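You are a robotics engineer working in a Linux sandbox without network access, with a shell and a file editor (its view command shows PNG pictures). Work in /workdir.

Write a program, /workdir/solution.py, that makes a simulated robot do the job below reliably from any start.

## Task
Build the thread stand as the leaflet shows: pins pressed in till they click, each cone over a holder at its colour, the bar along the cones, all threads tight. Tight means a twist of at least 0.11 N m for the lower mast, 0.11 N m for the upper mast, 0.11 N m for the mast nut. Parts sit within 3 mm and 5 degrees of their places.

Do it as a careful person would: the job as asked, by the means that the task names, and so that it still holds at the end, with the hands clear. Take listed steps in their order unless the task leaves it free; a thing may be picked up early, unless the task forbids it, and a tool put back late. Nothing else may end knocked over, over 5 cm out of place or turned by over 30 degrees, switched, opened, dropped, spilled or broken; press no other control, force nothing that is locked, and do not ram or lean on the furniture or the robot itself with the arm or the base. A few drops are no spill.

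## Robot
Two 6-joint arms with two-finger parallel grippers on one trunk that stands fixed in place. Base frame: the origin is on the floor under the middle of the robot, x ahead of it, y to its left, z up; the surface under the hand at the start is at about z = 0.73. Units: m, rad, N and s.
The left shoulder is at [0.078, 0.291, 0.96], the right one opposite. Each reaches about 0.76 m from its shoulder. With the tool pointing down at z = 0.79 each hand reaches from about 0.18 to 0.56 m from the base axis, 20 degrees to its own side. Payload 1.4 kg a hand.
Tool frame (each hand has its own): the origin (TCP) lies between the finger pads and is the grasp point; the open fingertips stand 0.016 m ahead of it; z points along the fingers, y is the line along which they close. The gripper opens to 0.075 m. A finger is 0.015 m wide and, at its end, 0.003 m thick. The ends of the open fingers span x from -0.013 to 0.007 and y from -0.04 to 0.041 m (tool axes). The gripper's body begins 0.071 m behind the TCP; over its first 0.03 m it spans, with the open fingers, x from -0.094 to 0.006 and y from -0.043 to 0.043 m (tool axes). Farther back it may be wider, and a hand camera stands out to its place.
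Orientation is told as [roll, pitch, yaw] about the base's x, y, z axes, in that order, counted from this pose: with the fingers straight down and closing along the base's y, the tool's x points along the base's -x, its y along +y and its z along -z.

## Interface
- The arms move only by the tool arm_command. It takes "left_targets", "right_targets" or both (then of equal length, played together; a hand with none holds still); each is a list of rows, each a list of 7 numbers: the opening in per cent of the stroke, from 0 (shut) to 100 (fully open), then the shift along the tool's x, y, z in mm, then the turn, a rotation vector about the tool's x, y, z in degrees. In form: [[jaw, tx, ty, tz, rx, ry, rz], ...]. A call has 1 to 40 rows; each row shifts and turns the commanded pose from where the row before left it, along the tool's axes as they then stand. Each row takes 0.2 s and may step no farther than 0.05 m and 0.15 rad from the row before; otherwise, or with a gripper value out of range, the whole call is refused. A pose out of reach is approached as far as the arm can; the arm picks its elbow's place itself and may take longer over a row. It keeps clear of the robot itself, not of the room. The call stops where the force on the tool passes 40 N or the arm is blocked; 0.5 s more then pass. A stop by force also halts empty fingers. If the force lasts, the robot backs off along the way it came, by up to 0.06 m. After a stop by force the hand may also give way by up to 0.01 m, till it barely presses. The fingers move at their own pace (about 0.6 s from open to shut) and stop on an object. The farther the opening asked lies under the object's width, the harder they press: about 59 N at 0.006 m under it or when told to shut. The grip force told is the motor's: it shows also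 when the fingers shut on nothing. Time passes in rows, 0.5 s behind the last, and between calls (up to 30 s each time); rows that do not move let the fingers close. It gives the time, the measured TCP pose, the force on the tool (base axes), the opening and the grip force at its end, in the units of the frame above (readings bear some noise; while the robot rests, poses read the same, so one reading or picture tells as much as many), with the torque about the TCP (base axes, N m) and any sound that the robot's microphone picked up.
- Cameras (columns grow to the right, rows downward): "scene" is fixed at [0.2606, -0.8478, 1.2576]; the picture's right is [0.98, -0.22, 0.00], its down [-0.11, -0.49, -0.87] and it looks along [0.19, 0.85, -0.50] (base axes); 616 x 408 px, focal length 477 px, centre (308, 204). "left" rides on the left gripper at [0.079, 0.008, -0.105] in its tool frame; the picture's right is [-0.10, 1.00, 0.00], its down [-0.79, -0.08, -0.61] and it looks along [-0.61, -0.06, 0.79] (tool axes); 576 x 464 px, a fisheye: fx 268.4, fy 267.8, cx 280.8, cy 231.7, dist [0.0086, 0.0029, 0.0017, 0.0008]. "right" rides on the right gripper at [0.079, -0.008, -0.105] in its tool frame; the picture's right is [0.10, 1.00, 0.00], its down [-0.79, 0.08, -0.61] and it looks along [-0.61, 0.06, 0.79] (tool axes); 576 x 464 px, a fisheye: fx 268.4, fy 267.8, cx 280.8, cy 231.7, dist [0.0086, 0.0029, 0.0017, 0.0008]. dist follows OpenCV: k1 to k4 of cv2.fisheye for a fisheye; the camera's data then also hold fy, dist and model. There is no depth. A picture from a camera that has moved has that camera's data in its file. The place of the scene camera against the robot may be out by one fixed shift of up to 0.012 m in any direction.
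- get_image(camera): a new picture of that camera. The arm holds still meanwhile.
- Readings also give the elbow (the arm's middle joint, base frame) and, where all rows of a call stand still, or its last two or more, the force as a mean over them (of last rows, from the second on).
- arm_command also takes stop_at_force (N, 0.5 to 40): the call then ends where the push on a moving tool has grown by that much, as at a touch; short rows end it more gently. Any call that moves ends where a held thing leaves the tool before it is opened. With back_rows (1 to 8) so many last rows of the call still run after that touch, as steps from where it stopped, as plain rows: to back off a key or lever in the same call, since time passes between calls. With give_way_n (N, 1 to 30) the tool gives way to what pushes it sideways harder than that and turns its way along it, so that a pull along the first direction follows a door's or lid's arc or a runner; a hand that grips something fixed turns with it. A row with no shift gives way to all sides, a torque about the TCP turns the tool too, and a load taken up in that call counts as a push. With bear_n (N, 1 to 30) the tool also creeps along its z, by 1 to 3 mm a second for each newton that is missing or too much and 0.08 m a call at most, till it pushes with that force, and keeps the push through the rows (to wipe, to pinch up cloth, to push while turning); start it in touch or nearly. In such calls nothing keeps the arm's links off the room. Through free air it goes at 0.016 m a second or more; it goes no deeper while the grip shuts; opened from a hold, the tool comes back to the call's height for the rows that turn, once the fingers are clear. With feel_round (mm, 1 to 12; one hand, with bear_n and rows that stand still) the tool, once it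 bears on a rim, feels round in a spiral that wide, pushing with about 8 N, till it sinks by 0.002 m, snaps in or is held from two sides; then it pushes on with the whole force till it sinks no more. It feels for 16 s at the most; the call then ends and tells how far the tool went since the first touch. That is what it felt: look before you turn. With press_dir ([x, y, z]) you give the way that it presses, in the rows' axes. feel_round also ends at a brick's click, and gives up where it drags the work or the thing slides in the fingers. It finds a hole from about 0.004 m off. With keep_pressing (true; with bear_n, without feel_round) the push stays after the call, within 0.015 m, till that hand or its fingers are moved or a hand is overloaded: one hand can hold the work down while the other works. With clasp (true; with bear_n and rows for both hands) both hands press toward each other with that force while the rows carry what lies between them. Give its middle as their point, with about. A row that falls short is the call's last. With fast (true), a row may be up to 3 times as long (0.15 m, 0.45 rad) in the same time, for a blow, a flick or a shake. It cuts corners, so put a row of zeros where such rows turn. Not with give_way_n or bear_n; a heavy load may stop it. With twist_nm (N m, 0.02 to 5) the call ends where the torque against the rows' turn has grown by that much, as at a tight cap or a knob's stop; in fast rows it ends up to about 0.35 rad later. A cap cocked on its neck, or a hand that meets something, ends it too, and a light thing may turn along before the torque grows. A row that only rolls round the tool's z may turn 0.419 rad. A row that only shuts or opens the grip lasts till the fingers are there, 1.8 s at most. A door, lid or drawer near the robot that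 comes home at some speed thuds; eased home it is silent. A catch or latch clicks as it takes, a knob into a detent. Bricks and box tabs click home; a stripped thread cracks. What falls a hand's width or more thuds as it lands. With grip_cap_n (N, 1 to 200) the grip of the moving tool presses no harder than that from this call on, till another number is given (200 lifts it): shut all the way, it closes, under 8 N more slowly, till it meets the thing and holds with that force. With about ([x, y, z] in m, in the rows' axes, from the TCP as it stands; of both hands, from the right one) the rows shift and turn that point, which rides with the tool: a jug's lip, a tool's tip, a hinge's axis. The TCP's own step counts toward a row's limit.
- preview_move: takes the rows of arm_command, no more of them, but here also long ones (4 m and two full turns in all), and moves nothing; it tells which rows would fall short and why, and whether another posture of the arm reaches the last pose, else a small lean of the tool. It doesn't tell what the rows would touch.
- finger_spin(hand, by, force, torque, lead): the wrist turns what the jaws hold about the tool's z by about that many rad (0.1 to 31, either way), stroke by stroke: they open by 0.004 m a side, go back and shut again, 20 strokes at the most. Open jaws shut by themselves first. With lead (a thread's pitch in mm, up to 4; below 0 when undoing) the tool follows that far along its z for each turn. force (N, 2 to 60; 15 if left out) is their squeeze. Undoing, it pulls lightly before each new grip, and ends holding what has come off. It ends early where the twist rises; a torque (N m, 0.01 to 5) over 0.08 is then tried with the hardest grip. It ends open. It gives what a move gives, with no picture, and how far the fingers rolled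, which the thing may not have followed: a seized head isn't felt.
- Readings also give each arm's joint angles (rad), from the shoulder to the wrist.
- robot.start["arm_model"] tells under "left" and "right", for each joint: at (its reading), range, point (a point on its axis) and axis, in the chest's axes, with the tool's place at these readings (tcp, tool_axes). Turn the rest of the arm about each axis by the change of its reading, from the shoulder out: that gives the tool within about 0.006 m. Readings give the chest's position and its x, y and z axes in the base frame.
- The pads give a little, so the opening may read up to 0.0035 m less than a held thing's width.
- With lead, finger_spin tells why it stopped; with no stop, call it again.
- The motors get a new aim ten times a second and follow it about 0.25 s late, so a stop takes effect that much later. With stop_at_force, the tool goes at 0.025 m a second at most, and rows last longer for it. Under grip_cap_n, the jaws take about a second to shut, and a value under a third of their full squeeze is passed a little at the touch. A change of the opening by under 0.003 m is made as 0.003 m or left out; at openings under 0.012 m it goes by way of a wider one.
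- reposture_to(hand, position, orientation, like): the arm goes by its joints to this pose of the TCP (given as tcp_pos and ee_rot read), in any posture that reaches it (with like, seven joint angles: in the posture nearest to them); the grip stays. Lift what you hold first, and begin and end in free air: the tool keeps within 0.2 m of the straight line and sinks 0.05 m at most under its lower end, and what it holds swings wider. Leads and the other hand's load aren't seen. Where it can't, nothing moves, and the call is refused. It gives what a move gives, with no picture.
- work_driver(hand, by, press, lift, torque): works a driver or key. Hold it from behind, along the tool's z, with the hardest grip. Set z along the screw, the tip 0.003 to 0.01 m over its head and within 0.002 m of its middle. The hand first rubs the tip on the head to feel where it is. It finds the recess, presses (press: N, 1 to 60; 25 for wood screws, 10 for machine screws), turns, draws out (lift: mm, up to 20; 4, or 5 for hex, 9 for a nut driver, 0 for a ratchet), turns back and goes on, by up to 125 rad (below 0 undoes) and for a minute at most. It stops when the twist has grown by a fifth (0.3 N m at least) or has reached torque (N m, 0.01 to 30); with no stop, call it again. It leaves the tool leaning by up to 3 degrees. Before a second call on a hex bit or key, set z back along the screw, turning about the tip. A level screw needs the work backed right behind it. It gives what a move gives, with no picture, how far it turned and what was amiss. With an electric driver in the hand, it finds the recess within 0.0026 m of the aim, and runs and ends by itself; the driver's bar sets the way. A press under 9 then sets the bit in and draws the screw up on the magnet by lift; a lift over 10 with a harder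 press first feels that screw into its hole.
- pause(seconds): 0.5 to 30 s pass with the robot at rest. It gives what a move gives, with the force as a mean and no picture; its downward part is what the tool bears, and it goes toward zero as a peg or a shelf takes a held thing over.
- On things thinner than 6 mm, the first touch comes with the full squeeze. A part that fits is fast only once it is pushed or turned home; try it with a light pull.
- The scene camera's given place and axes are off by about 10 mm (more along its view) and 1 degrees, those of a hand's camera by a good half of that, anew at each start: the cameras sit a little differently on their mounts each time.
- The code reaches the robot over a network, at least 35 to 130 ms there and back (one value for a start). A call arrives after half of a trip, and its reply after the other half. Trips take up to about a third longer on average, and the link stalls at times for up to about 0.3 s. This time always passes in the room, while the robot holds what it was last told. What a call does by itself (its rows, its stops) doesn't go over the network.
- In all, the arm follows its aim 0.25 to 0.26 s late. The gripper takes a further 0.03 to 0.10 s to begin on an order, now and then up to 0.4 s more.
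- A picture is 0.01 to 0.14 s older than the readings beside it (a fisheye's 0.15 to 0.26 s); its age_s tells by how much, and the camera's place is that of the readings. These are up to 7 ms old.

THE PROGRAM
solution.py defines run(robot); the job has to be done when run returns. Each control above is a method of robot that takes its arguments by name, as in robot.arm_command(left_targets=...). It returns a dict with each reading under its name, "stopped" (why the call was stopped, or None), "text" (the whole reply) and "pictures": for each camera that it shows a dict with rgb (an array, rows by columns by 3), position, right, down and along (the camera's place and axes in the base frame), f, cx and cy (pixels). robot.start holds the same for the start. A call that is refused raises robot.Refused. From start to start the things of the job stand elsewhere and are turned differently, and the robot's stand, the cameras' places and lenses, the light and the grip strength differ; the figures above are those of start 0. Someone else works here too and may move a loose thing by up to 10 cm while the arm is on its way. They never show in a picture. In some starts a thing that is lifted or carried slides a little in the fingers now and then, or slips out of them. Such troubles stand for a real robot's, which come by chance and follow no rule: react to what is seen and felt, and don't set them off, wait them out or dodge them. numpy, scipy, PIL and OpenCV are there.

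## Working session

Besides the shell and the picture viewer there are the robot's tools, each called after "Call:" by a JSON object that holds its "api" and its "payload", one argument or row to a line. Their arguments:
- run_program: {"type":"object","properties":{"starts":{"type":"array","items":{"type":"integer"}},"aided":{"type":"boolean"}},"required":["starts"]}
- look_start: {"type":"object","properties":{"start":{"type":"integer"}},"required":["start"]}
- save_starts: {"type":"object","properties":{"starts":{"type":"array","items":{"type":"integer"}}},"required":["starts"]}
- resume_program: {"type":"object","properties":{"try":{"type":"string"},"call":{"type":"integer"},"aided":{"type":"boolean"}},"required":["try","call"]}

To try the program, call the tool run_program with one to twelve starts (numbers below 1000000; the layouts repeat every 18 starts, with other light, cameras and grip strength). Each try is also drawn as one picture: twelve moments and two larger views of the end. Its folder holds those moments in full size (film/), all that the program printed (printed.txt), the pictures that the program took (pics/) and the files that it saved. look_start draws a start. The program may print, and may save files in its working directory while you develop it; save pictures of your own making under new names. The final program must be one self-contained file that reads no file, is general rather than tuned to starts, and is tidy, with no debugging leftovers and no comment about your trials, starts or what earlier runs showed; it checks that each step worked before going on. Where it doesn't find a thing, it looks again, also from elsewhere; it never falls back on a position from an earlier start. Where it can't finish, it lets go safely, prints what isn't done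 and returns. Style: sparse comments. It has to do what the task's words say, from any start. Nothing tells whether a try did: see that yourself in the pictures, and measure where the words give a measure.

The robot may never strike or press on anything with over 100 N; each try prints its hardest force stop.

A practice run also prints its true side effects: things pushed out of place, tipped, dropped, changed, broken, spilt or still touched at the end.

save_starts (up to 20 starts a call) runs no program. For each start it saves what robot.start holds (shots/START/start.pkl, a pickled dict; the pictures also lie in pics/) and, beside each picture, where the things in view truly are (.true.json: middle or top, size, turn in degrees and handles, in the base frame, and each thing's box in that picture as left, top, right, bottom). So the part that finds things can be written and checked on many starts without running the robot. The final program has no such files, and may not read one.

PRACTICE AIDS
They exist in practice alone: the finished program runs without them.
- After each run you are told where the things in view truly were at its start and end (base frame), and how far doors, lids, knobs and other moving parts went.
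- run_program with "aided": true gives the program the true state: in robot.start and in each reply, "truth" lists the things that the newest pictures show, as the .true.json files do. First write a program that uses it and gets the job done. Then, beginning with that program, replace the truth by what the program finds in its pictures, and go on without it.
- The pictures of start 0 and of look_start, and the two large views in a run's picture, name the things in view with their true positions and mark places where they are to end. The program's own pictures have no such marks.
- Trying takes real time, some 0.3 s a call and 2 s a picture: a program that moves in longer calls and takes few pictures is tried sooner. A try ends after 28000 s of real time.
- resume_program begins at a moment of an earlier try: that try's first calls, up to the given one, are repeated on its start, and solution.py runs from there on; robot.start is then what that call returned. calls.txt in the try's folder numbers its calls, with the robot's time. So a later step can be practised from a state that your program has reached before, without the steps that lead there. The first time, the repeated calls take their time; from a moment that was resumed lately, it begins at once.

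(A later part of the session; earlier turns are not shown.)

```bash
cd /workdir && cat src/80_build.py
```

```text
# ---------------------------------------------------------------- the job

class Mating:
    """A held part at its mate. Heights count from origin, which lies on the mate's axis under the base."""

    def __init__(self, arm, origin, heading):
        self.arm, self.origin, self.heading = arm, origin, heading
        self.spot, self.home = np.zeros(3), False

    @property
    def foot(self):
        return self.arm.grip[:3, 3]

    @property
    def place(self):
        return tf(self.arm.T, self.foot) - self.origin

    def at(self, z):
        return hand_pose(self.arm.grip, self.origin + self.spot + z * UP, self.heading)

    def press(self, z, force):
        self.arm.bear(self.at(z), self.foot, -force * UP)

    def press_in(self, seat):
        """Presses a pin harder and harder; tells whether it has clicked in."""
        for force in (9, 12, 14, 16, 18, 21):
            if not self.home:
                self.press(self.place[2] - 0.002, force)
                dev_note(self.arm, "press", force, self.place * 1000, self.arm.force)  #dev
                self.home = "snap" in self.arm.text or "click" in self.arm.text
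        self.home = self.home or self.place[2] < seat.z - 0.0035
        return self.home

    def has_sunk(self, seat, rim):
        """Presses on a part that seems to have found its mate, whose rim is at this height; tells whether it has."""
        arm = self.arm
        if arm.held.shape is not PIN:
            depth = min(seat.entry - seat.z - THREADED.get(arm.held.shape, 0), 0.01)
            if self.place[2] > seat.entry - 0.8 * depth:
                self.press(seat.entry - depth, 4)
            dev_note(arm, "sunk", (self.place[2] - seat.entry) * 1000, depth * 1000)  #dev
            return self.place[2] < rim - 0.68 * depth
        if self.press_in(seat):
            return True
        arm.grip = arm.grip @ shift(0, 0, max(seat.entry - 0.007 - self.place[2], 0))
        return False


class Builder(Hauler):
    turned = 0.0

    def frame_in(self, view):
        """The base's pose as the hand that took this view sees it, if enough of it shows."""
        fit = self.refit(self.base, view, 0.002, 0.01)
        return fit.T if fit.score > 0.3 else self.base.T

    def mating(self, arm, frame, seat, heading):
        if arm.held.shape is BAR:
            heading += wrap(yaw_of(frame) - heading, math.pi)
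        return Mating(arm, tf(frame, (seat.x, AXIS_Y, seat.entry)) - seat.entry * UP, heading)

    def sight_seat(self, arm, seat, heading, doubtful):
        """Looks at the held part and at the stand."""
        view = self.look(arm)
        self.regard_held(arm, view, doubtful)
        self.cover(view)
        return self.mating(arm, self.sight(self.base, view), seat, heading)

    def offer(self, arm, seat):
        """Brings the held part onto its mate, trying the likeliest spots in turn till it sinks."""
        thing, over = arm.held, hover(arm.held.shape, seat)
        goal, force = seated(self.base.T, seat), 6.5 if arm.held.shape is PIN else 4.3
        heading = self.placing(arm, thing, arm.grip, goal, over)[1]
        if heading is None:
            self.set_aside(thing, self.handy(), seat=seat)
            raise Trouble(f"the {thing.name} has to be taken anew")
        axes = rotv([0, 0, heading])[:, :2]
        peek = axes[:, 1] * 0.035 * (thing.shape is BAR) * (1 if arm is self.right else -1)
        self.visit(arm, hand_pose(arm.grip, goal[:3, 3] + over * UP + peek, heading))

        grid = np.mgrid[-0.007:0.0071:0.0005, -0.005:0.0051:0.0005].reshape(2, -1).T
        chance = np.exp(-0.5 * ((grid / (0.002, 0.0012)) ** 2).sum(1))
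        catch = 1 / (1 + (norm(grid[:, None] - grid, axis=-1) / seat.play) ** 6)
        aim, drift, rim = np.zeros(2), np.array([-0.0005, 0]), seat.entry
        mating, tried = None, 0
        for attempt in range(14):
            if mating is None:
                mating = self.sight_seat(arm, seat, heading, attempt + self.attempt > 0)
                mating.spot = axes @ (aim - drift)
                arm.slide(mating.at(seat.entry + 0.009), learn=attempt == 0)
            mating.spot = axes @ (aim - drift)
            arm.slide(mating.at(seat.entry + 0.0035))
            arm.settle(mating.at(seat.entry + 0.0025), min(0.4 * seat.play, 0.002), mating.foot, tries=4)
            arm.slide(mating.at(seat.entry - max(seat.play, 0.002)), 0.002, learn=False)
            for push in (0.6 * force, force):
                if rim - 0.003 < mating.place[2] < seat.entry + 0.005:
                    mating.press(seat.entry - 0.003, push)
            there, mating.spot, height = mating.place @ axes, mating.place * LEVEL, mating.place[2]
            dev_note(self, "peck", attempt, aim * 1000, there * 1000, (height - seat.entry) * 1000, arm.force[2])  #dev
            low = height < rim - 0.003
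            if low and norm(there) < seat.play + 0.008 and mating.has_sunk(seat, rim):
                return mating
            if height < seat.entry + 0.003 and norm(there - aim) < 0.006:
                chance *= 1 - (0.6 if low else 0.85) * catch[norm(grid - there, axis=1).argmin()]
                drift += 0.3 * (there - aim)
                aim, tried = grid[(catch @ chance).argmax()], tried + 1
                rim = max(rim, min(height + 0.0005, seat.entry + 0.0015))
                if tried % 4 and not low:
                    arm.slide(mating.at(seat.entry + 0.005), learn=False)
                    continue
            arm.slide(mating.at(max(mating.place[2], seat.entry) + 0.014), learn=False)
            mating = None
        raise Trouble(f"the {thing.name} doesn't find its place")

    def bring(self, name, seat):
        """Gets a part of this name into a hand and onto its mate."""
        goal, rise = seated(self.base.T, seat), hover(KINDS[name].shape, seat)
        for arm in self.arms:
            if arm.held and arm.held.name == name:
                return self.offer(self.take_up(arm.held) if arm.held.fallen else arm, seat)
        self.empty_hands()
        parts = self.loose(name)
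        if not parts:
            raise Trouble(f"the {name} isn't in sight")
        begun, fallen = [t for t in parts if self.on_mate(t)], [t for t in parts if t.fallen]
        if fallen and not begun:
            self.turned = 0.0
            return self.offer(self.take_up(fallen[0]), seat)
        plan = self.plan(begun or parts, goal, rise)
        dev_note(self, "plan", plan.merit, plan.arm and (plan.arm.name, plan.thing.name, tilt_of(plan.grip), yaw_of(plan.T)))  #dev
        if plan.merit < 0.3 and not begun and parts[0].shape not in FAST:
            part = max(parts, key=lambda t: self.plan([t]).merit)
            self.set_aside(part, (part.p + self.handy()) / 2, seat=seat)
            plan = self.plan([part], goal, rise)
        if plan.arm is None and parts[0].shape in FAST and not begun:
            parts[0].fallen = True
            return self.bring(name, seat)
        if plan.arm is None:
            raise Trouble(f"the {name} can't be taken to its place")
        if not begun:
            self.turned = 0.0
            self.pick(plan)
            return self.offer(plan.arm, seat)
        view = self.grasp(plan)
        if plan.thing.shape not in (CONE, BAR):
            return Mating(plan.arm, plan.thing.p * LEVEL + TABLE * UP, yaw_of(plan.T))
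        plan.arm.slide(raised(plan.arm.T, 0.005), 0.004, learn=False)
        return self.mating(plan.arm, self.frame_in(view), seat, yaw_of(plan.T))

    def screw_on(self, mating, seat):
        """Turns the held part clockwise, stroke by stroke, till it is tight. Ends with the fingers open round it."""
        arm, thing = mating.arm, mating.arm.held
        thread, gape = THREADED[thing.shape], HOLDS[thing.shape].across + 0.018
        mating.press(seat.z + thread, 4)
        dev_note(self, "on thread", (mating.place[2] - seat.z) * 1000)  #dev
        p, grip, before = mating.origin + mating.place, arm.grip @ shift(0, 0, -0.002 * (thing.shape is NUT)), self.turned
        first, last = self.swing(self.room_at(arm, thing, p, alone=False, width=gape), grip, p)
        middle, stops = (first + last) / 2, 0

        def heading():
            return middle + wrap(yaw_of(arm.T @ grip) - middle)

        def arc(end, sink):
            begin = heading()
            return arm.postures([hand_pose(grip, p - sink * UP, h)
                                 for h in np.linspace(begin, end, int(abs(end - begin) / 0.12) + 2)[1:]])

        while stops < 2:
            if self.turned - before > thread / PITCH + 2.5:
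                raise Trouble(f"the {thing.name} doesn't get tight")
            begin, sink = heading(), min(self.turned * PITCH, 0.004) - min(before * PITCH, 0.004)
            ran = arm.follow(arc(last, sink + 0.002 * (thing.shape is NUT and self.turned == before)), 0.03,
                             push=(grip[:3, 3], -1.0 * UP), twist_nm=TWIST)
            stroke = begin - heading()
            self.turned += max(stroke, 0) / (2 * math.pi)
            stops = 0 if ran or "torque grew" not in arm.text else stops + 1 if stroke < 0.35 else 1
            if not ran or self.turned - before < 0.6: dev_note(self, "stroke %.2f %.2f" % (stroke, self.turned), ran, arm.moment, arm.force, (tf(arm.T @ grip, (0, 0, 0)) - p) * 1000)  #dev
            arm.set_jaw(gape)
            back = [first, max(middle + 0.25, min(heading(), first)), middle][stops]
            arm.follow(arc(back, sink), 0.04)
            if stops < 2:
                ready, near = hand_pose(grip, p - sink * UP, back), 0.003 if thing.shape is NUT else 0.004
                if arm.settle(ready, near, tries=6, upright=1) > near + 0.003:
                    raise Trouble(f"the {arm.name} hand doesn't get back round the {thing.name}")
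                arm.set_jaw(0)
        if self.turned < thread / PITCH - 1.2:
            raise Trouble(f"the {thing.name} jams on its thread")

    def let_down(self, mating, seat):
        """Lowers a part to its seat; a cone has play there, and is let go just over it with its axis on the pin's."""
        arm, cone = mating.arm, mating.arm.held.shape is CONE
        if cone:
            mating.spot = np.zeros(3)
        arm.slide(mating.at(seat.z + 0.004), 0.006, learn=cone)
        if cone:
            arm.settle(mating.at(seat.z + 0.002), 0.0006, mating.foot)
        for force, slack in ((2, 0.0035 if cone else -1), (4, 0.0035 if cone else 0.002)):
            if mating.place[2] > seat.z + slack:
                mating.press(seat.z - 0.001, force)
        dev_note(self, "down", (mating.place - seat.z * UP) * 1000, arm.force)  #dev

    def examine(self, thing, view, seat):
        """How well a part shows at its seat, and how far it is off: along the table and turned."""
        T = self.frame_in(view) @ seat
        cov = level_spread(T, 0.002, 0.0003, 0.003, 0.05)
        fit = Fit([view], [thing], T, cov + camera_doubt(view, T, 0.0003, 0.001))
        off = untwist(inv(T) @ fit.T)
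        dev_fit(self, "left %s" % (off * MM), thing, view, fit)  #dev
        return fit.score, off

    def mount(self, name, seat):
        """One step of the leaflet."""
        shape, place = KINDS[name].shape, seated(np.eye(4), seat)
        if any(t.name == name and t.seat is not None and np.allclose(t.seat, place) for t in self.things):
            return
        self.pending = name, seat
        for tries_left in (2, 1, 0):
            mating = self.bring(name, seat)
            arm, thing = mating.arm, mating.arm.held
            if shape in (LOWER, UPPER) and inv(arm.grip)[2, 3] > HOLDS[shape].height + 0.012:
                mating.press(seat.z + 0.004, 4)
                self.release(arm)
                thing.T = flat(*mating.origin[:2], 0, thing.p[2])
                mating = self.bring(name, seat)
                arm = mating.arm
            if shape in THREADED:
                self.screw_on(mating, seat)
            elif shape is not PIN:
                self.let_down(mating, seat)
            elif not mating.press_in(seat):
                raise Trouble("a pin doesn't click in")
            self.release(arm)
            thing.T = self.base.T @ place
            self.base.shape.filled |= {k for k, x in enumerate(STATIONS) if x == seat.x}
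            score, off = self.examine(thing, self.look(arm), place)
            if score < 0.25 or shape is HOLDER and norm(off[:2]) > 0.004:
                raise Trouble(f"the {name} isn't seen in its place")
            if not tries_left or not (shape is CONE and norm(off[:2]) > 0.0018 or shape is BAR and abs(off[5]) > 2 * DEG):
                break
            thing.T = thing.T @ flat(off[0], off[1], off[5], 0)
        thing.seat, self.pending = place, None
        self.move_base(self.base.T)

    def bar_turn(self, bar):
        """By how much the fitted bar is turned off the line of the cones, seen by both hands from above."""
        views = []
        for arm in self.arms:
            self.rest(self.other(arm))
            arm.jaw, wish = STROKE, arm.bearing(bar.p)
            q = self.vantage(arm, bar, lambda way: math.cos(way - wish), 0.17)
            if q is not None:
                self.go(arm, q)
                views.append(self.look(arm))
        found = []
        for view in views:
            T = self.frame_in(view) @ bar.seat
            cov = level_spread(T, 0.002, 0.0005, 0.003, 0.05) + camera_doubt(view, T, 0.0005, 0.002)
            fit = max((Fit([view], [bar], T @ flat(0, 0, turn * DEG, 0), cov) for turn in range(-90, 90, 6)), key=lambda f: f.merit)
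            dev_fit(self, "bar", bar, view, fit)  #dev
            found += [(fit.score, wrap(yaw_of(inv(T) @ fit.T), math.pi))] * int(fit.score > 0.3)
        dev_note(self, "bar turn", [(round(s, 2), round(t / DEG, 1)) for s, t in found])  #dev
        if not found:
            raise Trouble("the bar isn't seen on the mast")
        return np.average([turn for _, turn in found], weights=[score ** 2 for score, _ in found])

    def turn_back(self, bar, turn):
        """Turns the fitted bar about the mast towards its place, as far as a hand gets with it."""
        bar.T = self.base.T @ bar.seat @ flat(0, 0, turn, 0)
        spring = math.copysign(3 * DEG, turn)
        for rest in np.arange(4) * turn / 4 - spring:
            plan = self.plan([bar], self.base.T @ bar.seat @ flat(0, 0, rest, 0), 0.012)
            if plan.arm:
                break
        else:
            raise Trouble("the bar can't be turned back")
        arm, start = plan.arm, yaw_of(plan.T)
        end = start + wrap(yaw_of(self.frame_in(self.grasp(plan))) + rest - start, math.pi)
        poses = [hand_pose(arm.grip, bar.p, heading) for heading in np.linspace(start, end, 9)[1:]]
        arm.follow(arm.postures(poses), 0.008, learn=False)
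        arm.settle(poses[-1], 0.001, arm.grip[:3, 3])
        dev_note(self, "turned back", rest / DEG, wrap(yaw_of(arm.T @ arm.grip) - end) / DEG, arm.moment, arm.force)  #dev
        self.release(arm)

    def true_up(self):
        """Checks that the nut has left the bar along the cones; if not, turns the bar back and tightens the nut again."""
        last = "mast nut", SEATS[NUT][0]
        for allowed in (2.5, 3, 3.5, 4, 4.5):
            self.mount(*last)
            bar, nut = ([t for t in self.things if t.shape is shape][0] for shape in (BAR, NUT))
            turn = self.bar_turn(bar)
            if -4.5 * DEG < turn < allowed * DEG:
                return
            if turn < 0:
                break  # turning the clamped bar anticlockwise would undo the mast
            self.pending, nut.seat = last, None
            self.turn_back(bar, turn)
        raise Trouble("the bar doesn't stay along the cones")

    def steps(self):
        """The leaflet's steps in their order; in each row the places farthest from the parts come first."""
        leftward = sorted(range(4), key=lambda k: tf(self.base.T, (STATIONS[k], 0, 0))[1])
        return [*(("spool pin", SEATS[PIN][k]) for k in leftward),
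                ("lower mast", SEATS[LOWER][0]), ("upper mast", SEATS[UPPER][0]),
                *(("cone holder", SEATS[HOLDER][k]) for k in leftward),
                *((f"{self.base.shape.order[k]} thread cone", SEATS[CONE][k]) for k in leftward[::-1]),
                ("thread guide bar", SEATS[BAR][0]), ("mast nut", SEATS[NUT][0])]

    def stand_back(self):
        """Gets the hands out of whatever they were doing; a part that isn't on its mate stays in its hand."""
        for arm in self.arms:
            if arm.held:
                arm.held.T = arm.T @ arm.grip
            if arm.held and (arm.jaw or arm.held.seat is not None or self.on_mate(arm.held)):
                self.release(arm)
            elif self.room(arm).clearance(arm.q)[0] < 0.02:
                if not arm.held and arm.jaw < 0.02:
                    arm.set_jaw(min(arm.width + 0.02, STROKE))
                self.back_off(arm, 0.05)

    def persist(self, action, *arguments):
        """Does a step; after any trouble it stands back, looks at everything anew and tries again."""
        for self.attempt in range(6):
            try:
                if self.attempt:
                    self.stand_back()
                    if self.ground is not None:
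                        self.take_stock()
                        self.tidy()
                return action(*arguments)
            except Trouble as trouble:
                print(f"Trouble: {trouble}.")
                if isinstance(trouble, Slip) and trouble.part.seat is None:
                    self.dropped.add(trouble.part.name)
                    self.things = [t for t in self.things if t is not trouble.part]
                dev_trouble(self)  #dev
        raise Trouble("trying again didn't help")

    def get_bearings(self):
        self.find_base()
        self.calibrate(6, 3)
        self.take_stock()

    def finish(self):
        self.stand_back()
        self.empty_hands()
        for arm in self.arms:
            self.rest(arm)

    def build(self):
        """Gives the parts that could not be fitted."""
        todo = None
        try:
            self.persist(self.get_bearings)
            dev_mark(self, "bearings")  #dev
            with contextlib.suppress(Trouble):
                self.persist(self.draw_in)
            dev_mark(self, "drawn")  #dev
            self.persist(self.calibrate, 5, 1.5)
            self.persist(self.take_stock)
            with contextlib.suppress(Trouble):
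                self.persist(self.look_ahead)
            todo = self.steps()
            while todo:
                dev_mark(self, "s%d" % (16 - len(todo)), todo[0][0])  #dev
                self.persist(self.mount, *todo[0])
                todo.pop(0)
            todo = [("thread guide bar", SEATS[BAR][0])]
            dev_mark(self, "s16")  #dev
            self.persist(self.true_up)
            todo = []
        except Trouble as trouble:
            print(f"Giving up: {trouble}.")
        try:
            self.finish()
        except Trouble as trouble:
            print(f"The hands are not at rest: {trouble}.")
        return ["all parts"] if todo is None else [name for name, _ in todo]


def run(robot):
    robot = Proxy(robot)  #dev
    left = Builder(robot).build()
    print("Not fitted: " + ", ".join(left) + "." if left else "The thread stand is built.")
```

```bash
cd /workdir && cat src/60_job.py
```

```text
# ---------------------------------------------------------------- moving and looking

# Where a hand goes for an overview: x, y to its own side, z, heading to its own side, tilt.
SURVEY = ((0.27, 0.12, 1.01, -0.1, 0.05), (0.4, 0.12, 1.05, -0.1, 0.55), (0.39, 0.33, 1.05, 0.05, 0.5),
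          (0.28, 0.33, 1.02, 0.25, 0.05))
# Where it rests: x, z, tilt.
RESTS = ((0.33, 1.03, 0.4), (0.35, 1.15, 0.7), (0.35, 1.3, 1.1))
UNSEEN = Thing("unseen parts", Block(0.7, 1.3, 0, 0.15), flat(0.52, 0))


class Worker:
    def __init__(self, robot):
        self.robot = robot
        self.arms = self.left, self.right = Arm(robot, "left"), Arm(robot, "right")
        self.base = Thing("cone stand base", Base(), flat(0.6, 0, math.pi / 2))
        self.things, self.sightings, self.ground, self.pending, self.unsure = [], [], None, None, True
        self.attempt, self.site, self.emptied, self.dropped, self.earlier = 0, None, set(), set(), []
        X, r = self.left.balls(self.left.q)
        self.bounds = Bounds(max(0.47, (X[0, :, 1] + r).max() + 0.01), -0.6, 0.55)

    def other(self, arm):
        return self.right if arm is self.left else self.left

    def room(self, arm, but=(), alone=False, **hand):
        things = [t for t in self.things if t not in but] + [UNSEEN] * self.unsure
        return Room(arm, None if alone else self.other(arm), things, self.bounds, **hand)

    def go(self, arm, q):
        if arm.adrift:
            arm.realign()
        route = None if q is None else self.room(arm).route(q)
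        if route is None:
            raise Trouble(f"the {arm.name} hand has no free way")
        if not arm.follow(route, 0.025 if arm.held else 0.04):
            raise Trouble(f"the {arm.name} arm was stopped on its way")

    def rest(self, arm, spare=None):
        """Parks an arm; higher up if the other one needs room for the posture spare."""
        side = np.sign(arm.kin.foot[1])
        for x, z, tilt in RESTS:
            q = arm.solve(tool_pose((x, 0.35 * side, z + 0.02 * bool(arm.held)), 0.15 * side, tilt))
            if spare is None or apart(arm.balls(q), self.other(arm).balls(spare)).min() > 0.09:
                break
        if np.abs(q - arm.q).max() > 0.1:
            self.go(arm, q)

    def visit(self, arm, T):
        """Takes a hand to the pose T, with the other one out of its way."""
        q = arm.solve(T)
        self.rest(self.other(arm), q)
        self.go(arm, q)

    def look(self, arm):
        view = View(self.robot.get_image(camera=arm.name)["pictures"][arm.name])
        view.arm, view.q, view.way = arm, arm.q, arm.way
        view.hands = [(a, a.q, a.way, a.width, a.held, a.grip) for a in self.arms]
        for a in self.arms:
            if a.held:
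                a.held.T = a.T @ a.grip
        self.cover(view)
        return view

    def cover(self, view):
        """Poses a view by the newest calibration, and notes what hides what in it."""
        view.T, view.covers = view.arm.cal.tool(view.q, view.way) @ view.arm.cal.mount, []
        places = {thing: thing.T for thing in self.things}
        for arm, q, way, width, held, grip in view.hands:
            view.cover("hand", arm.cal.tool(q, way), finger_slices(width))
            if held:
                places[held] = arm.cal.tool(q, way) @ grip
        for thing, T in places.items():
            view.cover(thing, T, thing.shape.slices)

    def survey(self, offset=0.0):
        """Pictures of the whole work area from high up."""
        views = []
        for arm in self.arms:
            if arm.held:
                continue
            self.rest(self.other(arm))
            side, arm.jaw = np.sign(arm.kin.foot[1]), STROKE
            for x, y, z, heading, tilt in SURVEY:
                for lift in (0, 0.06):
                    p = (x + offset / 2 - lift, (y - offset) * side, z + lift)
                    q = arm.solve(tool_pose(p, (heading + 3 * offset) * side, tilt + lift))
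                    if q is not None and self.room(arm).clearance(q)[0] > 0.03:
                        self.go(arm, q)
                        views.append(self.look(arm))
                        break
        return views

    def vantage(self, arm, thing, liking, nearest=0.2):
        """A posture with a free, slanting view of a thing; liking rates the bearing of the line of sight."""
        rng, room, other = np.random.default_rng(2), self.room(arm), self.other(arm)
        X = tf(thing.T, np.outer([0.05, 0.3, 0.55], thing.shape.height * UP))
        solids = Solids([t for t in self.things if t is not thing and (t.seat is None or norm((t.p - thing.p)[:2]) > 0.01)])
        hand, radii = other.balls(other.q, load=False)
        options = []
        for _ in range(400):
            way, slope = arm.bearing(thing.p) + rng.uniform(-1.2, 1.2), rng.uniform(0.55, 1.1)
            distance, above, aside = rng.uniform(nearest, nearest + 0.12), rng.uniform(0.3, 0.6), rng.uniform(-0.5, 0.5)
            merit = liking(way) + 0.6 * slope - 2.5 * distance - 0.2 * abs(aside) - 0.2 * abs(way - arm.bearing(thing.p))
            eye = X[1] - distance * rotv([0, 0, way]) @ (math.sin(slope), 0, -math.cos(slope))
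            T = tool_pose((0, 0, 0), way + aside, slope - 0.66 + above)
            options.append((merit, eye, shift(*(eye - tf(T, arm.cal.mount[:3, 3]))) @ T))
        for _, eye, T in sorted(options, key=lambda option: -option[0]):
            q = arm.solve(T, 0.1)
            rays = np.linspace(X, np.tile(eye, (3, 1)), 25)[3:].reshape(-1, 3)
            if q is not None and room.clearance(q)[0] > 0.03 and solids.distance(rays).min() > 0.003 \
                    and (norm(rays[:, None] - hand[0], axis=-1) - radii).min() > 0 and room.route(q):
                return q
        return None

    def joined(self, thing):
        """A thing and what moves with it: the base's fast parts, or the rack that a part stands in and its other parts."""
        if thing is self.base:
            return [thing] + [t for t in self.things if t.seat is not None and t.shape in FAST]
        return [thing] + [t for t in self.things if thing.slot and t is not thing and thing.slot[0] in (t.name, t.slot and t.slot[0])]

    def refit(self, thing, view, slack=0.003, turn=0.02, doubt=1.0):
        """Fits a resting thing near where it is held to be."""
        cov = thing.doubt(slack, 0.0002, 0.001, turn)
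        return Fit([view], self.joined(thing), thing.T, cov + camera_doubt(view, thing.T, 0.001 * doubt, 0.004 * doubt))

    def move_base(self, T):
        self.base.T = flat(*T[:2, 3], yaw_of(T))
        for thing in self.things:
            if thing.seat is not None:
                thing.T = self.base.T @ thing.seat

    def spot_base(self, view):
        """The base's fits, either way round, in a view whose pose is only roughly known."""
        for _, T in itertools.islice(standing([view], bare_table([view]), self.base.shape, "plate"), 1):
            for yaw in (0, math.pi):
                guess = flat(*T[:2, 3], yaw_of(T) % math.pi + yaw)
                for scale in (1, 0.7, 0.4):
                    ray = np.r_[unit(tf(inv(guess), view.T[:3, 3])), 0, 0, 0]
                    cov = spread(0.012, 0.004, 0.002, 0.04, 0.035, 0.03) + np.outer(ray, ray) * 0.03 ** 2
                    fit = Fit([view], [self.base], guess, cov * scale ** 2)
                    guess = fit.T
                yield fit

    def find_base(self):
        """Finds the base in an overview and takes a first measure of the arms' errors from it."""
        for offset in (0, 0.07, -0.05):
            self.things = []
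            found = [(view, fits) for view in self.survey(offset) for fits in [list(self.spot_base(view))] if fits]
            way = int(np.argmax([sum(fits[k].score ** 4 * fits[k].count for _, fits in found) for k in (0, 1)]))
            dev_note(self, "base", " ".join("%s%.2f/%.2f" % (v.arm.name[0], f[way].score, f[1 - way].score) for v, f in found))  #dev
            found = [(view, fits[way]) for view, fits in found if fits[way].score > 0.6 and fits[way].count > 150]
            if {view.arm for view, _ in found} == set(self.arms):
                break
        else:
            raise Trouble("the base isn't in sight")
        for view, fit in found:
            self.base.T = fit.T
        self.base.shape.order = label_order([(view, fit.T) for view, fit in found])
        self.things, self.sightings = [self.base], [Sighting(view, fit, 0) for view, fit in found]
        self.move_base(calibrate(self.arms, self.sightings)[0])
        far = tf(self.base.T, corners(-0.195, 0.195, -0.055, 0.055, 0))[:, 0].max() + 0.04
        self.bounds = self.bounds._replace(far=max(far, self.bounds.far))

    def calibration_looks(self, arm, count):
        """Postures with the base in view that tell most about the arm's errors."""
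        rng, room, found = np.random.default_rng(len(self.sightings)), self.room(arm), []
        for _ in range(500):
            aim = tf(self.base.T, (rng.uniform(-0.1, 0.1), rng.uniform(-0.04, 0.04), PLATE))
            T = tool_pose(aim, arm.bearing(aim) + rng.uniform(-1.4, 1.4), rng.uniform(0, 0.8))
            T = T @ twist([0, 0, 0, rng.uniform(-0.25, 0.25), 0, 0])
            ray = T[:3, :3] @ (-0.4, 0, 0.92)
            T[:3, 3] = aim - ray * (rng.uniform(0.87, 1.0) - aim[2]) / max(-ray[2], 0.45)
            q = arm.solve(T, 0.1) if ray[2] < -0.45 else None
            if q is not None and room.clearance(q)[0] > 0.04:
                camera, J = arm.cal.camera(q, 0)
                found.append((q, np.diag([1000] * 3 + [300] * 3) @ adjoint(inv(camera)) @ J))
        H, chosen = np.diag(Calibration.SIGMA ** -2), []
        for _ in range(min(count, len(found))):
            cov = np.linalg.inv(H)
            q, J = found.pop(int(np.argmax([np.linalg.det(np.eye(6) + J @ cov @ J.T) for _, J in found])))
            H += J.T @ J
            chosen.append(q)
        while chosen:
            yield chosen.pop(int(np.argmin(np.abs(np.array(chosen) - arm.q) @ REACH)))

    def calibrate(self, count, doubt):
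        """Looks at the base from many sides to learn the arms' errors."""
        group, fresh = len(self.sightings), []
        for arm in self.arms:
            self.rest(self.other(arm))
            arm.jaw, views = STROKE, []
            for q in self.calibration_looks(arm, count):
                self.go(arm, q)
                views.append(self.look(arm))
                fit = self.refit(self.base, views[-1], 0.004, doubt=doubt)
                if fit.score > 0.5 and fit.count > 100:
                    fresh.append(Sighting(views[-1], fit, group))
            if sum(s.view.arm is arm for s in fresh) < 0.6 * count:
                raise Trouble("the base isn't where it was")
            if arm.cal.tips is None:
                arm.cal.tips = fingertips(views)
        place = calibrate(self.arms, self.sightings + fresh)[group]
        dev_note(self, "misfits", np.array([s.misfit for s in self.sightings + fresh]))  #dev
        if np.percentile([s.misfit for s in fresh], 75) > 8:
            raise Trouble("the base has moved meanwhile")
        self.sightings += fresh
        self.move_base(place)
        self.base.shape.order = label_order([(s.view, s.view.T @ s.seen) for s in self.sightings])

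    def count(self, name):
        return sum(t.name == name for t in self.things)

    def admit(self, views, kind, T, slack, slot=None):
        """Adds a thing to those known if its edges show near the pose T; fainter ones do where it is expected."""
        if self.count(kind.name) >= kind.count:
            return
        thing = Thing(kind.name, kind.shape, T)
        thing.slot, expected = slot, kind.paint == "wood" or slot and slot not in self.emptied
        score, found, _ = confirm(views, thing, slack)
        thing.T = T if slot else rested(found, T)
        core = tf(thing.T, thing.shape.core)
        if kind.paint == "steel":
            painted = evidence(views, core, "dark", None)[0].mean() < 0.4
        else:
            painted = evidence(views, core, kind.paint)[0].mean() > 0.2
        free = all(Solids([t]).distance(core).min() > 0 for t in self.things
                    if t.shape in HOLDS and (t.seat is None or t.shape is thing.shape))
        if slot: dev_note(self, "slot", kind.name, slot, slot in self.emptied, score)  #dev
        if score > (0.3 if expected else 0.48) and painted and free:
            self.things.append(thing)
            dev_found(self, thing, score)  #dev
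            for view in views:
                self.cover(view)

    def list_things(self, views):
        """Finds the racks and the parts that are neither in the stand nor in a hand."""
        racks = [t for t in self.things if t.shape in (PIN_RACK, MAST_RACK)]
        self.things = [t for t in self.things if t is self.base or t.seat is not None or t in (self.left.held, self.right.held)]
        for view in views:
            self.cover(view)
        bare = bare_table(views)
        self.locate_base(views, bare)
        if self.pending and not (self.left.held or self.right.held):
            name, seat = self.pending
            for rise in (0, 0.003, 0.006, 0.009) if KINDS[name].shape in (PIN, *THREADED) else (0,):
                self.admit(views, KINDS[name], self.base.T @ shift(seat.x, AXIS_Y, seat.z + rise), 0.0015)
        for kind in KINDS.values():
            if kind.shape in SLOTS:
                rack, places, foot = SLOTS[kind.shape]
                for T, x in itertools.product([t.T for t in self.things if t.name == rack], places):
                    self.admit(views, kind, T @ shift(x, 0, foot), 0.003, (rack, x))
            elif self.count(kind.name) < kind.count and (kind.count > 1 or kind.name not in self.dropped):
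                allowed = np.array(list(map(Solids(self.things).distance, cells_at(0.005)))) > 0.005
                for _, T in itertools.islice(standing(views, bare, kind.shape, kind.paint, allowed), kind.count + 4):
                    self.admit(views, kind, T, 0.007)
            self.things += [t for t in racks if t.name == kind.name and not self.count(t.name)]

    def locate_base(self, views, bare):
        score, T, _ = confirm(views, self.base, 0.004)
        if score < 0.45:
            fast = [t for t in self.things if t.seat is not None]
            for view in views:
                view.covers = [c for c in view.covers if c[1] is not self.base and c[1] not in fast]
            for _, T in itertools.islice(standing(views, bare, self.base.shape, "plate"), 1):
                self.move_base(flat(*T[:2, 3], yaw_of(self.base.T) + wrap(yaw_of(T) - yaw_of(self.base.T), math.pi)))
            for view in views:
                self.cover(view)
            score, T, _ = confirm(views, self.base, 0.01)
        dev_note(self, "base found", score, untwist(inv(self.base.T) @ T) * MM)  #dev
        if score < 0.35:
            raise Trouble("the base isn't in sight")
        self.move_base(T)
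        for view in views:
            self.cover(view)

    def missing(self):
        return [kind.name for kind in KINDS.values() if self.count(kind.name) < kind.count]

    def could_be(self, thing):
        """Whether nothing else is in a part's place."""
        return Solids(self.things).distance(tf(thing.T, thing.shape.inner)).min() > -0.002

    def guesses(self, views, kind):
        """What may be a missing part, however it came to rest, best first; what showed earlier on counts against it."""
        seen = volume(views, kind.paint, self.base) - np.maximum(volume(self.earlier, kind.paint, self.base), 0)
        top, found = relief(self.things), []
        known = np.float32(np.maximum(bare_table(views), top > 0) * (CELLS[..., 0] < self.bounds.far + 0.03))
        for shape in [kind.shape] + [EDGEWISE] * (kind.shape is BAR):
            for vote, T in resting(seen, top, known, shape):
                thing = Thing(kind.name, shape, T)
                thing.under = [self.base] * int(lookup(top, tf(T, shape.inner)[:, :2]).max() > 0)
                score, thing.T, _ = confirm(views, thing, 0.007)
                if self.could_be(thing) and (shape in (BAR, EDGEWISE) or thing.middle[2] < TABLE + 0.05 + shape.size):
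                    found.append((score + 0.5 * vote - max(confirm(self.earlier, thing, 0.001)[0] - 0.35, 0), thing))
        found.sort(key=lambda guess: -guess[0])
        for value, thing in found[:6]: dev_note(self, "guess", thing.name, value, thing.middle * 1000, lean_of(thing.T) / DEG)  #dev
        return [thing for value, thing in found if value > 0.35]

    def look_closely(self, thing):
        views, known = [], self.things
        self.things = known + [thing]
        try:
            for aside in (-0.8, 0.8):
                for arm in sorted((a for a in self.arms if not a.held), key=lambda a: a.span(thing.p)):
                    self.rest(self.other(arm))
                    arm.jaw, wish = STROKE, arm.bearing(thing.p) + aside
                    q = self.vantage(arm, thing, lambda way: 0.5 * math.cos(way - wish), 0.15)
                    if q is not None:
                        self.go(arm, q)
                        views.append(self.look(arm))
                        break
        finally:
            self.things = known
        for view in views:
            self.cover(view)
        return views

    def search(self, views, kind, guesses):
        """Looks from near by whether a missing part is where it is guessed to be, and how it lies."""
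        for _ in range(5):
            guesses = [t for t in guesses if t.name == kind.name and self.could_be(t)]
            if not guesses or self.count(kind.name) >= kind.count:
                return
            first = guesses[0]
            rivals = [t for t in guesses if norm(t.middle - first.middle) < 0.012 + 0.3 * first.shape.size]
            guesses, close = [t for t in guesses if t not in rivals], self.look_closely(first) or views
            lying = kind.shape in THREADED and abs(first.T[2, 2]) < 0.7
            rivals = rivals[:5] + [first.reversed(way) for way in (-0.008, 0.008) if lying]
            fits = [(*confirm(close, thing, 0.005), thing) for thing in rivals]
            for score, T, merit, thing in fits: dev_note(self, "close", thing.name, score, merit, tf(T, thing.shape.middle) * 1000, T[:3, 2])  #dev
            score, T, _, thing = max(fits, key=lambda fit: fit[2])
            for view in close: dev_fit(self, "close", thing, view, Fit([view], [thing], T, camera_doubt(view, T, 0.001, 0.002), False))  #dev
            thing.T = T if thing.fallen else flat(*T[:2, 3], yaw_of(T), T[2, 3])
            if score > 0.47 and self.could_be(thing):
                self.things.append(thing)
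                for view in views:
                    self.cover(view)

    def take_stock(self):
        """Looks where everything is, and again from elsewhere while something is missing."""
        views, former = [], [t for t in self.things if t.shape in HOLDS and t.seat is None]
        for offset in (0, 0.07, -0.05):
            views = views[-8:] + self.survey(offset)
            self.list_things(views)
            dev_note(self, "missing", self.missing())  #dev
            if not self.missing():
                self.earlier = views[-8:]
            for kind in [KINDS[name] for name in sorted(self.missing(), key=lambda name: name not in self.dropped)]:
                self.search(views, kind, former)
                if offset and kind.shape in HOLDS and kind.name in self.missing():
                    self.search(views, kind, self.guesses(views, kind))
            former = [t for t in self.things if t.shape in HOLDS and t.seat is None]
            if not self.missing():
                break
        if self.ground is None:
            X = np.vstack([tf(t.T, t.shape.balls[:, :3]) for t in self.things])
            self.ground = cv2.convexHull(np.float32(X[:, :2]))
            self.bounds = Bounds(max(self.bounds.left, X[:, 1].max() + 0.07), min(X[:, 1].min() - 0.08, -0.6),
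                                 max(self.bounds.far, X[:, 0].max() + 0.03))
        self.unsure = False

    def check_things(self, view):
        """Makes sure that the view shows no bare table where a thing should be."""
        for thing in self.things:
            paint = KINDS[thing.name].paint if thing.name in KINDS else None
            if paint not in (None, "steel") and thing.shape is not LOWER and thing.seat is None \
                    and thing not in (self.left.held, self.right.held) and norm(thing.p - view.T[:3, 3]) < 0.45:
                seen, told = evidence([view], tf(thing.T, thing.shape.core), paint, but=[thing, *thing.under])
                if told.sum() >= 2 and seen.sum() / told.sum() < -0.25:
                    raise Trouble(f"the {thing.name} has been moved")
```

```bash
cd /workdir && cat src/70_handle.py
```

```text
# ---------------------------------------------------------------- picking and placing

Plan = namedtuple("Plan", "merit arm thing grip T gape", defaults=[None] * 5)
NO_PLAN = Plan(-np.inf)
TILTS = (0.35, 0.5, 0.62, 0.74, 0.86, 0.98)
LOW_TILTS = (0.17, 0, -0.15, -0.3, -0.45)


def nominal_grip(shape, tilt, height=None):
    hold = HOLDS[shape]
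    return inv(tool_pose((-hold.back, 0, height or hold.height), 0, tilt))


def tilt_of(grip):
    return math.atan2(grip[2, 0], -grip[2, 2])


def hand_pose(grip, p, heading):
    """The hand's pose that stands a part at p."""
    return flat(p[0], p[1], heading, p[2]) @ inv(grip)


def setting(thing, grip):
    """How a part is let go to stand: one that had fallen may lean so far that it still comes down on its foot."""
    shape = thing.shape
    if shape is EDGEWISE:
        return pose(rotv([0.9, 0, 0]), (0, 0.008, 0.009))
    if not thing.fallen or shape in (BAR, *FAST):
        return np.eye(4)
    limit, tilt = 0.6 * math.atan2(shape.outline[0, 0], shape.middle[2]), tilt_of(grip)
    return stance(shape, np.clip(tilt - np.clip(tilt, -0.2, 0.75), -limit, limit))


def clear_height(shape):
    """How far the hand has to rise for its fingers to be over a part."""
    return shape.height - HOLDS[shape].height + 0.032


def hover(shape, seat):
    """How far over its seat a part is brought; a long one may have slid down in the fingers on the way."""
    return seat.entry - seat.z + (0.015 if shape in (BAR, NUT, HOLDER) else 0.027)


def seated(base, seat):
    return base @ shift(seat.x, AXIS_Y, seat.z)


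class Handler(Worker):
    def loose(self, name):
        return [t for t in self.things if t.name == name and t.seat is None]

    def stud(self, T=None):
        return tf(self.base.T if T is None else T, (0, AXIS_Y, BOSS))

    def handy(self):
        return self.stud() - (0.15, 0, 0)

    def on_mate(self, thing):
        """Whether this is the part that is being fitted, and it sits on its mate."""
        if not self.pending or thing.name != self.pending[0] or lean_of(thing.T) > 0.3:
            return False
        seat, (x, y, z) = self.pending[1], tf(inv(self.base.T), thing.p)
        return math.hypot(x - seat.x, y - AXIS_Y) < 0.006 + seat.play and seat.z - 0.005 < z < seat.entry - 0.003

    @contextlib.contextmanager
    def supposing(self, things):
        """For planning as if these were the things on the table and both hands were empty."""
        known, held = self.things, (self.left.held, self.right.held)
        self.things, self.left.held, self.right.held = things, None, None
        try:
            yield
        finally:
            self.things, (self.left.held, self.right.held) = known, held

    def headings(self, arm, shape, T):
        if isinstance(shape, Tinted):
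            return [yaw_of(T), yaw_of(T) + math.pi]
        return arm.bearing(T[:3, 3]) + np.arange(-90, 91, 15) * DEG

    def reach(self, room, T, rise):
        """The merit of the hand's pose T and of the way down to it."""
        arm = room.arm
        ends = [arm.solve(raised(T, dz), 0.07) for dz in (rise, 0.008, 0)]
        if any(q is None for q in ends):
            return -np.inf
        gaps = room.clearance([*np.linspace(ends[0], ends[1], int(rise / 0.02) + 2), ends[2]])
        if min(gaps[:-1].min() - 0.004, gaps[-1]) <= (-0.005 if arm.held else 0):
            return -np.inf
        return 1 - max(1 - gaps[:-1].min() / 0.014, 0) - max(0.9 - ends[0][2], 0)

    def approach(self, room, grip, p, headings, rise):
        """The merit of the best heading for the hand at a part that stands at p and over it, and that heading."""
        best, bearing = (-np.inf, None), room.arm.bearing(p)
        for heading in sorted(headings, key=lambda h: abs(wrap(h - bearing))):
            cost = 0.15 * abs(wrap(heading - bearing))
            if 1 - cost < best[0]:
                break
            merit = self.reach(room, hand_pose(grip, p, heading), rise) - cost
            if merit > best[0]:
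                best = (merit, heading)
        return best

    def swing(self, room, grip, p):
        """The headings, clockwise, through which the hand can turn a part that stands at p."""
        arm, ends = room.arm, []
        for way in (1, -1):
            turn = -0.1
            while turn < 1.15:
                q = arm.solve(hand_pose(grip, p, arm.bearing(p) + way * (turn + 0.1)), 0.1)
                if q is None or room.clearance(q)[0] < 0.008:
                    break
                turn += 0.1
            ends.append(arm.bearing(p) + way * turn)
        return ends

    def room_at(self, arm, thing, p, **hand):
        """The room for a hand with a part at p, without the part and what it is fitted onto."""
        mates = [t for t in self.things if t.seat is not None and t.shape is not CONE and norm((t.p - p)[:2]) < 0.01]
        room = self.room(arm, [thing, *mates], **{"alone": True, "width": HOLDS[thing.shape].gape, "load": False, **hand})
        return room.plus([Thing(t.name, BAR, raised(t.T, -0.01)) for t in mates if t.shape is BAR and t is not thing])

    def placing(self, arm, thing, grip, goal, rise):
        """The merit of setting a part down at the pose goal, and the heading for it."""
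        p, headings = goal[:3, 3], self.headings(arm, thing.shape, goal)
        room = self.room_at(arm, thing, p)
        if p[2] < TABLE + 0.003:
            return self.approach(room, grip @ inv(setting(thing, grip)), p, headings, rise)
        merit, heading = self.approach(room, grip, p, headings, rise)
        if heading is not None and thing.shape in THREADED:
            first, last = self.swing(room, grip, p)
            merit = merit - max(1.8 - (first - last), 0) if first - last > 0.6 else -np.inf
        return merit, heading

    def plan(self, things, goal=None, rise=0.03):
        """The best way to take one of these parts to the pose goal (with None: just to take it)."""
        best = NO_PLAN
        for arm, tilt in itertools.product(self.arms, TILTS + LOW_TILTS):
            shape, merit = things[0].shape, 1 - 0.5 * tilt if tilt in TILTS else 0.45 + 0.3 * tilt
            grip = nominal_grip(shape, tilt)
            near = [t for t in things if arm.span(t.p) < 0.74]
            if arm.held or not near or merit + 1 < best.merit:
                continue
            if goal is not None:
                merit += self.placing(arm, things[0], grip, goal, rise)[0] - 1
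            for thing in near:
                if merit + 1 > best.merit:
                    value, heading = self.approach(self.room_at(arm, thing, thing.p), grip, thing.p,
                                                   self.headings(arm, shape, thing.T), clear_height(shape))
                    if merit + value > best.merit:
                        best = Plan(merit + value, arm, thing, grip, flat(*thing.p[:2], heading, thing.p[2]), HOLDS[shape].gape)
        return best

    def sight(self, thing, view):
        """Where a resting thing is, as the hand that took this view sees it."""
        fit = self.refit(thing, view)
        if fit.score < 0.5:
            wide = self.refit(thing, view, 0.009, 0.05)
            fit = wide if wide.score > fit.score + 0.1 else fit
        dev_fit(self, "sight", thing, view, fit)  #dev
        if fit.score < 0.3:
            raise Trouble(f"the {thing.name} isn't where it was")
        return fit.T

    def close_on(self, arm, thing, grip, short):
        """Brings the open fingers round a part, stopping first a little short of it, and shuts them."""
        T, gape = thing.T @ inv(grip), arm.jaw
        arm.slide(T @ short)
        if arm.settle(T, 0.0013, tries=8, upright=0.8) > 0.005:
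            raise Trouble(f"the {arm.name} hand doesn't get to the {thing.name}")
        arm.set_jaw(0)
        dev_note(self, "gripped", arm.width * 1000, arm.squeeze, untwist(inv(T) @ arm.T) * MM)  #dev
        if not -0.0065 < arm.width - HOLDS[thing.shape].across < (0.012 if thing.fallen or thing.shape in (CONE, HOLDER) else 0.003):
            arm.set_jaw(gape)
            raise Trouble(f"the fingers missed the {thing.name}")
        found = inv(arm.T) @ thing.T
        pitch = untwist(found @ inv(grip))[4]
        arm.held, arm.grip = thing, pose(rotv([0, pitch, 0]) @ grip[:3, :3], found[:3, 3] * (1, 0, 1))

    def grasp(self, plan):
        _, arm, thing, grip, T, gape = plan
        arm.jaw = gape
        self.visit(arm, raised(T @ inv(grip), clear_height(thing.shape)))
        view = self.look(arm)
        self.check_things(view)
        move = self.sight(thing, view) @ inv(thing.T)
        for other in self.joined(thing)[1:]:
            other.T = rested(move @ other.T, other.T)
        T = move @ T
        thing.T = T if thing.fallen else flat(*T[:2, 3], yaw_of(T), T[2, 3])
        self.close_on(arm, thing, grip, shift(*0.004 * (grip @ inv(T))[:3, 2]))
        return view

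    def pick(self, plan):
        self.grasp(plan)
        self.emptied.add(plan.thing.slot)
        plan.thing.slot = None
        plan.arm.slide(raised(plan.arm.T, 0.035 if plan.thing.shape is PIN else 0.028), learn=False)

    def fit_held(self, arm, view, grip, slide=0.0008, turn=0.012):
        """Fits the held part near a grip; the other hand's view comes with a doubt of its own, which is left out again."""
        A, T = adjoint(inv(grip)), arm.T @ grip
        cov = A @ spread(0.001, 0.0005, 0.001, 0.004, turn, 0.004) @ A.T + spread(0, 0, slide, 0, 0, 0)
        total = cov + camera_doubt(view, T, 0.0015, 0.004) * (view.arm is not arm)
        fit = Fit([view], [arm.held], T, total)
        fit.grip = grip @ twist(cov @ np.linalg.solve(total, untwist(inv(T) @ fit.T)))
        return fit

    def side_view(self, arm):
        """The other hand's picture of the held part, taken along the line on which the fingers close."""
        other, across = self.other(arm), yaw_of(arm.T @ pose(DOWN)) + math.pi / 2
        q = None if other.held else self.vantage(other, arm.held, lambda way: abs(math.cos(way - across)))
        if q is None:
            return None
        self.go(other, q)
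        view = self.look(other)
        self.rest(other, arm.q)
        return view

    def regard_held(self, arm, view, doubtful=False):
        """Measures how the part sits in the fingers; if it may have slid or turned, the other hand looks as well."""
        thing, grip = arm.held, arm.grip
        best = self.fit_held(arm, view, grip)
        slid = max((self.fit_held(arm, view, grip @ shift(0, 0, -way), 0.003) for way in (0.007, 0.014, 0.021, 0.028)),
                   key=lambda fit: fit.merit)
        dev_fit(self, "held %.1f %.1f" % (slid.merit - best.merit, (inv(grip) @ slid.grip)[2, 3] * 1000), thing, view, best)  #dev
        if slid.merit > best.merit + 2 + 0.03 * best.count:
            best, doubtful = slid, True
        side = self.side_view(arm) if doubtful or best.score < 0.35 else None
        if side:
            pairs = []
            for way, pitch in itertools.product((-0.006, 0, 0.008, 0.016, 0.024), (-0.36, -0.24, -0.12, 0, 0.12, 0.24, 0.36)):
                far = self.fit_held(arm, side, twist([0, 0, 0, 0, pitch, 0]) @ grip @ shift(0, 0, -way), 0.003, 0.05)
                pairs.append((far.merit - abs(way) / 0.012 - abs(pitch) / 0.15, far))
            pairs = [(merit + near.merit, far, near) for merit, far in sorted(pairs, key=lambda pair: -pair[0])[:6]
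                     for near in [self.fit_held(arm, view, far.grip, 0.002, 0.008)]]
            _, far, near = max(pairs, key=lambda pair: pair[0])
            dev_fit(self, "side", thing, side, far)  #dev
            dev_fit(self, "again", thing, view, near)  #dev
            if far.score > 0.4 and far.share > 0.3 and far.count > 20 and near.score > 0.35:
                best = near
        if best.score > 0.25:
            arm.grip = best.grip
            thing.T = arm.T @ arm.grip

    def release(self, arm):
        thing = arm.held
        thing.T = arm.T @ arm.grip
        arm.held = None
        arm.set_jaw(HOLDS[thing.shape].gape)
        self.back_off(arm, clear_height(thing.shape))

    def back_off(self, arm, rise):
        start, ahead = arm.T, unit(arm.T[:3, 2] * LEVEL)
        for way in (UP, UP - 0.4 * ahead, UP - ahead, -start[:3, 2]):
            path = [arm.solve(shift(*(share * rise * way)) @ start, 0.05) for share in (0.25, 0.5, 0.75, 1)]
            if path[-1] is not None:
                return arm.follow([q for q in path if q is not None], 0.012)
        return arm.follow([arm.q + arm.kin.sign * (0, -2 * rise, 0, 0, 0, 0)], 0.012)

    def put_down(self, arm, goal):
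        """Stands the held part on the table."""
        thing = arm.held
        heading = self.placing(arm, thing, arm.grip, goal, 0.03)[1]
        if heading is None:
            raise Trouble(f"the {thing.name} can't be put down there")
        goal = flat(*goal[:2, 3], heading) @ setting(thing, arm.grip)
        self.visit(arm, raised(goal, 0.03) @ inv(arm.grip))
        self.regard_held(arm, self.look(arm))
        arm.slide(raised(goal, 0.003) @ inv(arm.grip))
        arm.slide(raised(goal, -0.002) @ inv(arm.grip), 0.003, push=(tf(arm.grip, thing.shape.middle), -1.5 * UP))
        self.release(arm)
        thing.T = flat(*thing.p[:2], heading)
        thing.shape, thing.fallen, thing.under = KINDS[thing.name].shape, False, []
        thing.T = rested(self.sight(thing, self.look(arm)), thing.T)
        self.dropped.discard(thing.name)

    def on_table(self, X, margin=0.0):
        """Whether points lie within the ground on which things were found."""
        return np.array([cv2.pointPolygonTest(self.ground, (float(x), float(y)), True) >= margin
                         for x, y in np.reshape(X, (-1, 3))[:, :2]]).reshape(np.shape(X)[:-1])

    def free_spots(self, thing, wish, keep_free=()):
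        """Poses on the table with room for a part, the nearest to wish first."""
        solids = Solids([t for t in self.things if t is not thing] + list(keep_free) + CHEST)
        grid = np.mgrid[0.2:0.7:0.025, -0.5:0.5:0.025].reshape(2, -1).T
        grid = np.c_[grid, np.full(len(grid), TABLE)]
        grid = grid[self.on_table(grid) & (solids.distance(grid + 0.008 * UP) > 0.03)]
        balls, given = thing.shape.balls[thing.shape.balls[:, 2] < 0.02], []
        for p in grid[np.argsort(norm((grid - wish)[:, :2], axis=1))]:
            for yaw in np.arange(12) * 15 * DEG if isinstance(thing.shape, Tinted) else [0]:
                T = flat(*p[:2], yaw)
                X, ends = tf(T, balls[:, :3]), tf(T, np.outer((-1, 1), (thing.shape.radius, 0, 0)))
                if all(norm(ends - other, axis=1).max() >= 0.04 for other in given) \
                        and (solids.distance(X) - balls[:, 3]).min() > 0.025 and self.on_table(X[::5], -0.02).all():
                    given.append(ends)
                    yield T

    def prospect(self, thing, spot, seat=None):
        """The merit of taking a part from the pose spot to its seat, with the stand as it will be by then."""
        part, site = Thing(thing.name, KINDS[thing.name].shape, spot), self.base.T if self.site is None else self.site
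        earlier = list(SEATS)[:list(SEATS).index(part.shape)]
        things = [t for t in self.things if t not in (self.base, thing) and t.shape not in earlier]
        things += [Thing("part", shape, seated(site, s), np.eye(4)) for shape in earlier for s in SEATS[shape]]
        with self.supposing(things + [Thing("base", self.base.shape, site)]):
            if seat or part.shape in (BAR, NUT):
                seat = seat or SEATS[part.shape][0]
                return self.plan([part], seated(site, seat), hover(part.shape, seat)).merit
            return self.plan([part]).merit - 0.2

    def set_aside(self, thing, wish, keep_free=(), seat=None):
        """Moves a part to a free spot near wish from which it can later be taken to its seat."""
        holder = [arm for arm in self.arms if arm.held is thing]
        if not holder and self.plan([thing]).arm is None:
            raise Trouble(f"the {thing.name} is out of reach")
        best = (-np.inf, None, None)
        for judged, spot in enumerate(self.free_spots(thing, wish, keep_free), 1):
            if holder:
                there = Plan(self.placing(holder[0], thing, holder[0].grip, spot, 0.03)[0], holder[0], thing)
            else:
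                there = self.plan([thing], spot)
            if there.merit + 0.6 > best[0]:
                best = max(best, (min(self.prospect(thing, spot, seat), there.merit + 0.6), there, spot), key=lambda b: b[0])
            if best[0] > 1.3 - 0.03 * judged or judged > 80:
                break
        merit, there, spot = best
        dev_note(self, "aside", thing.name, merit, judged, spot is not None and (spot[:3, 3], yaw_of(spot), there.arm.name))  #dev
        if spot is None:
            raise Trouble(f"there is no free spot for the {thing.name}")
        if not holder:
            self.pick(there)
        self.put_down(there.arm, spot)
```

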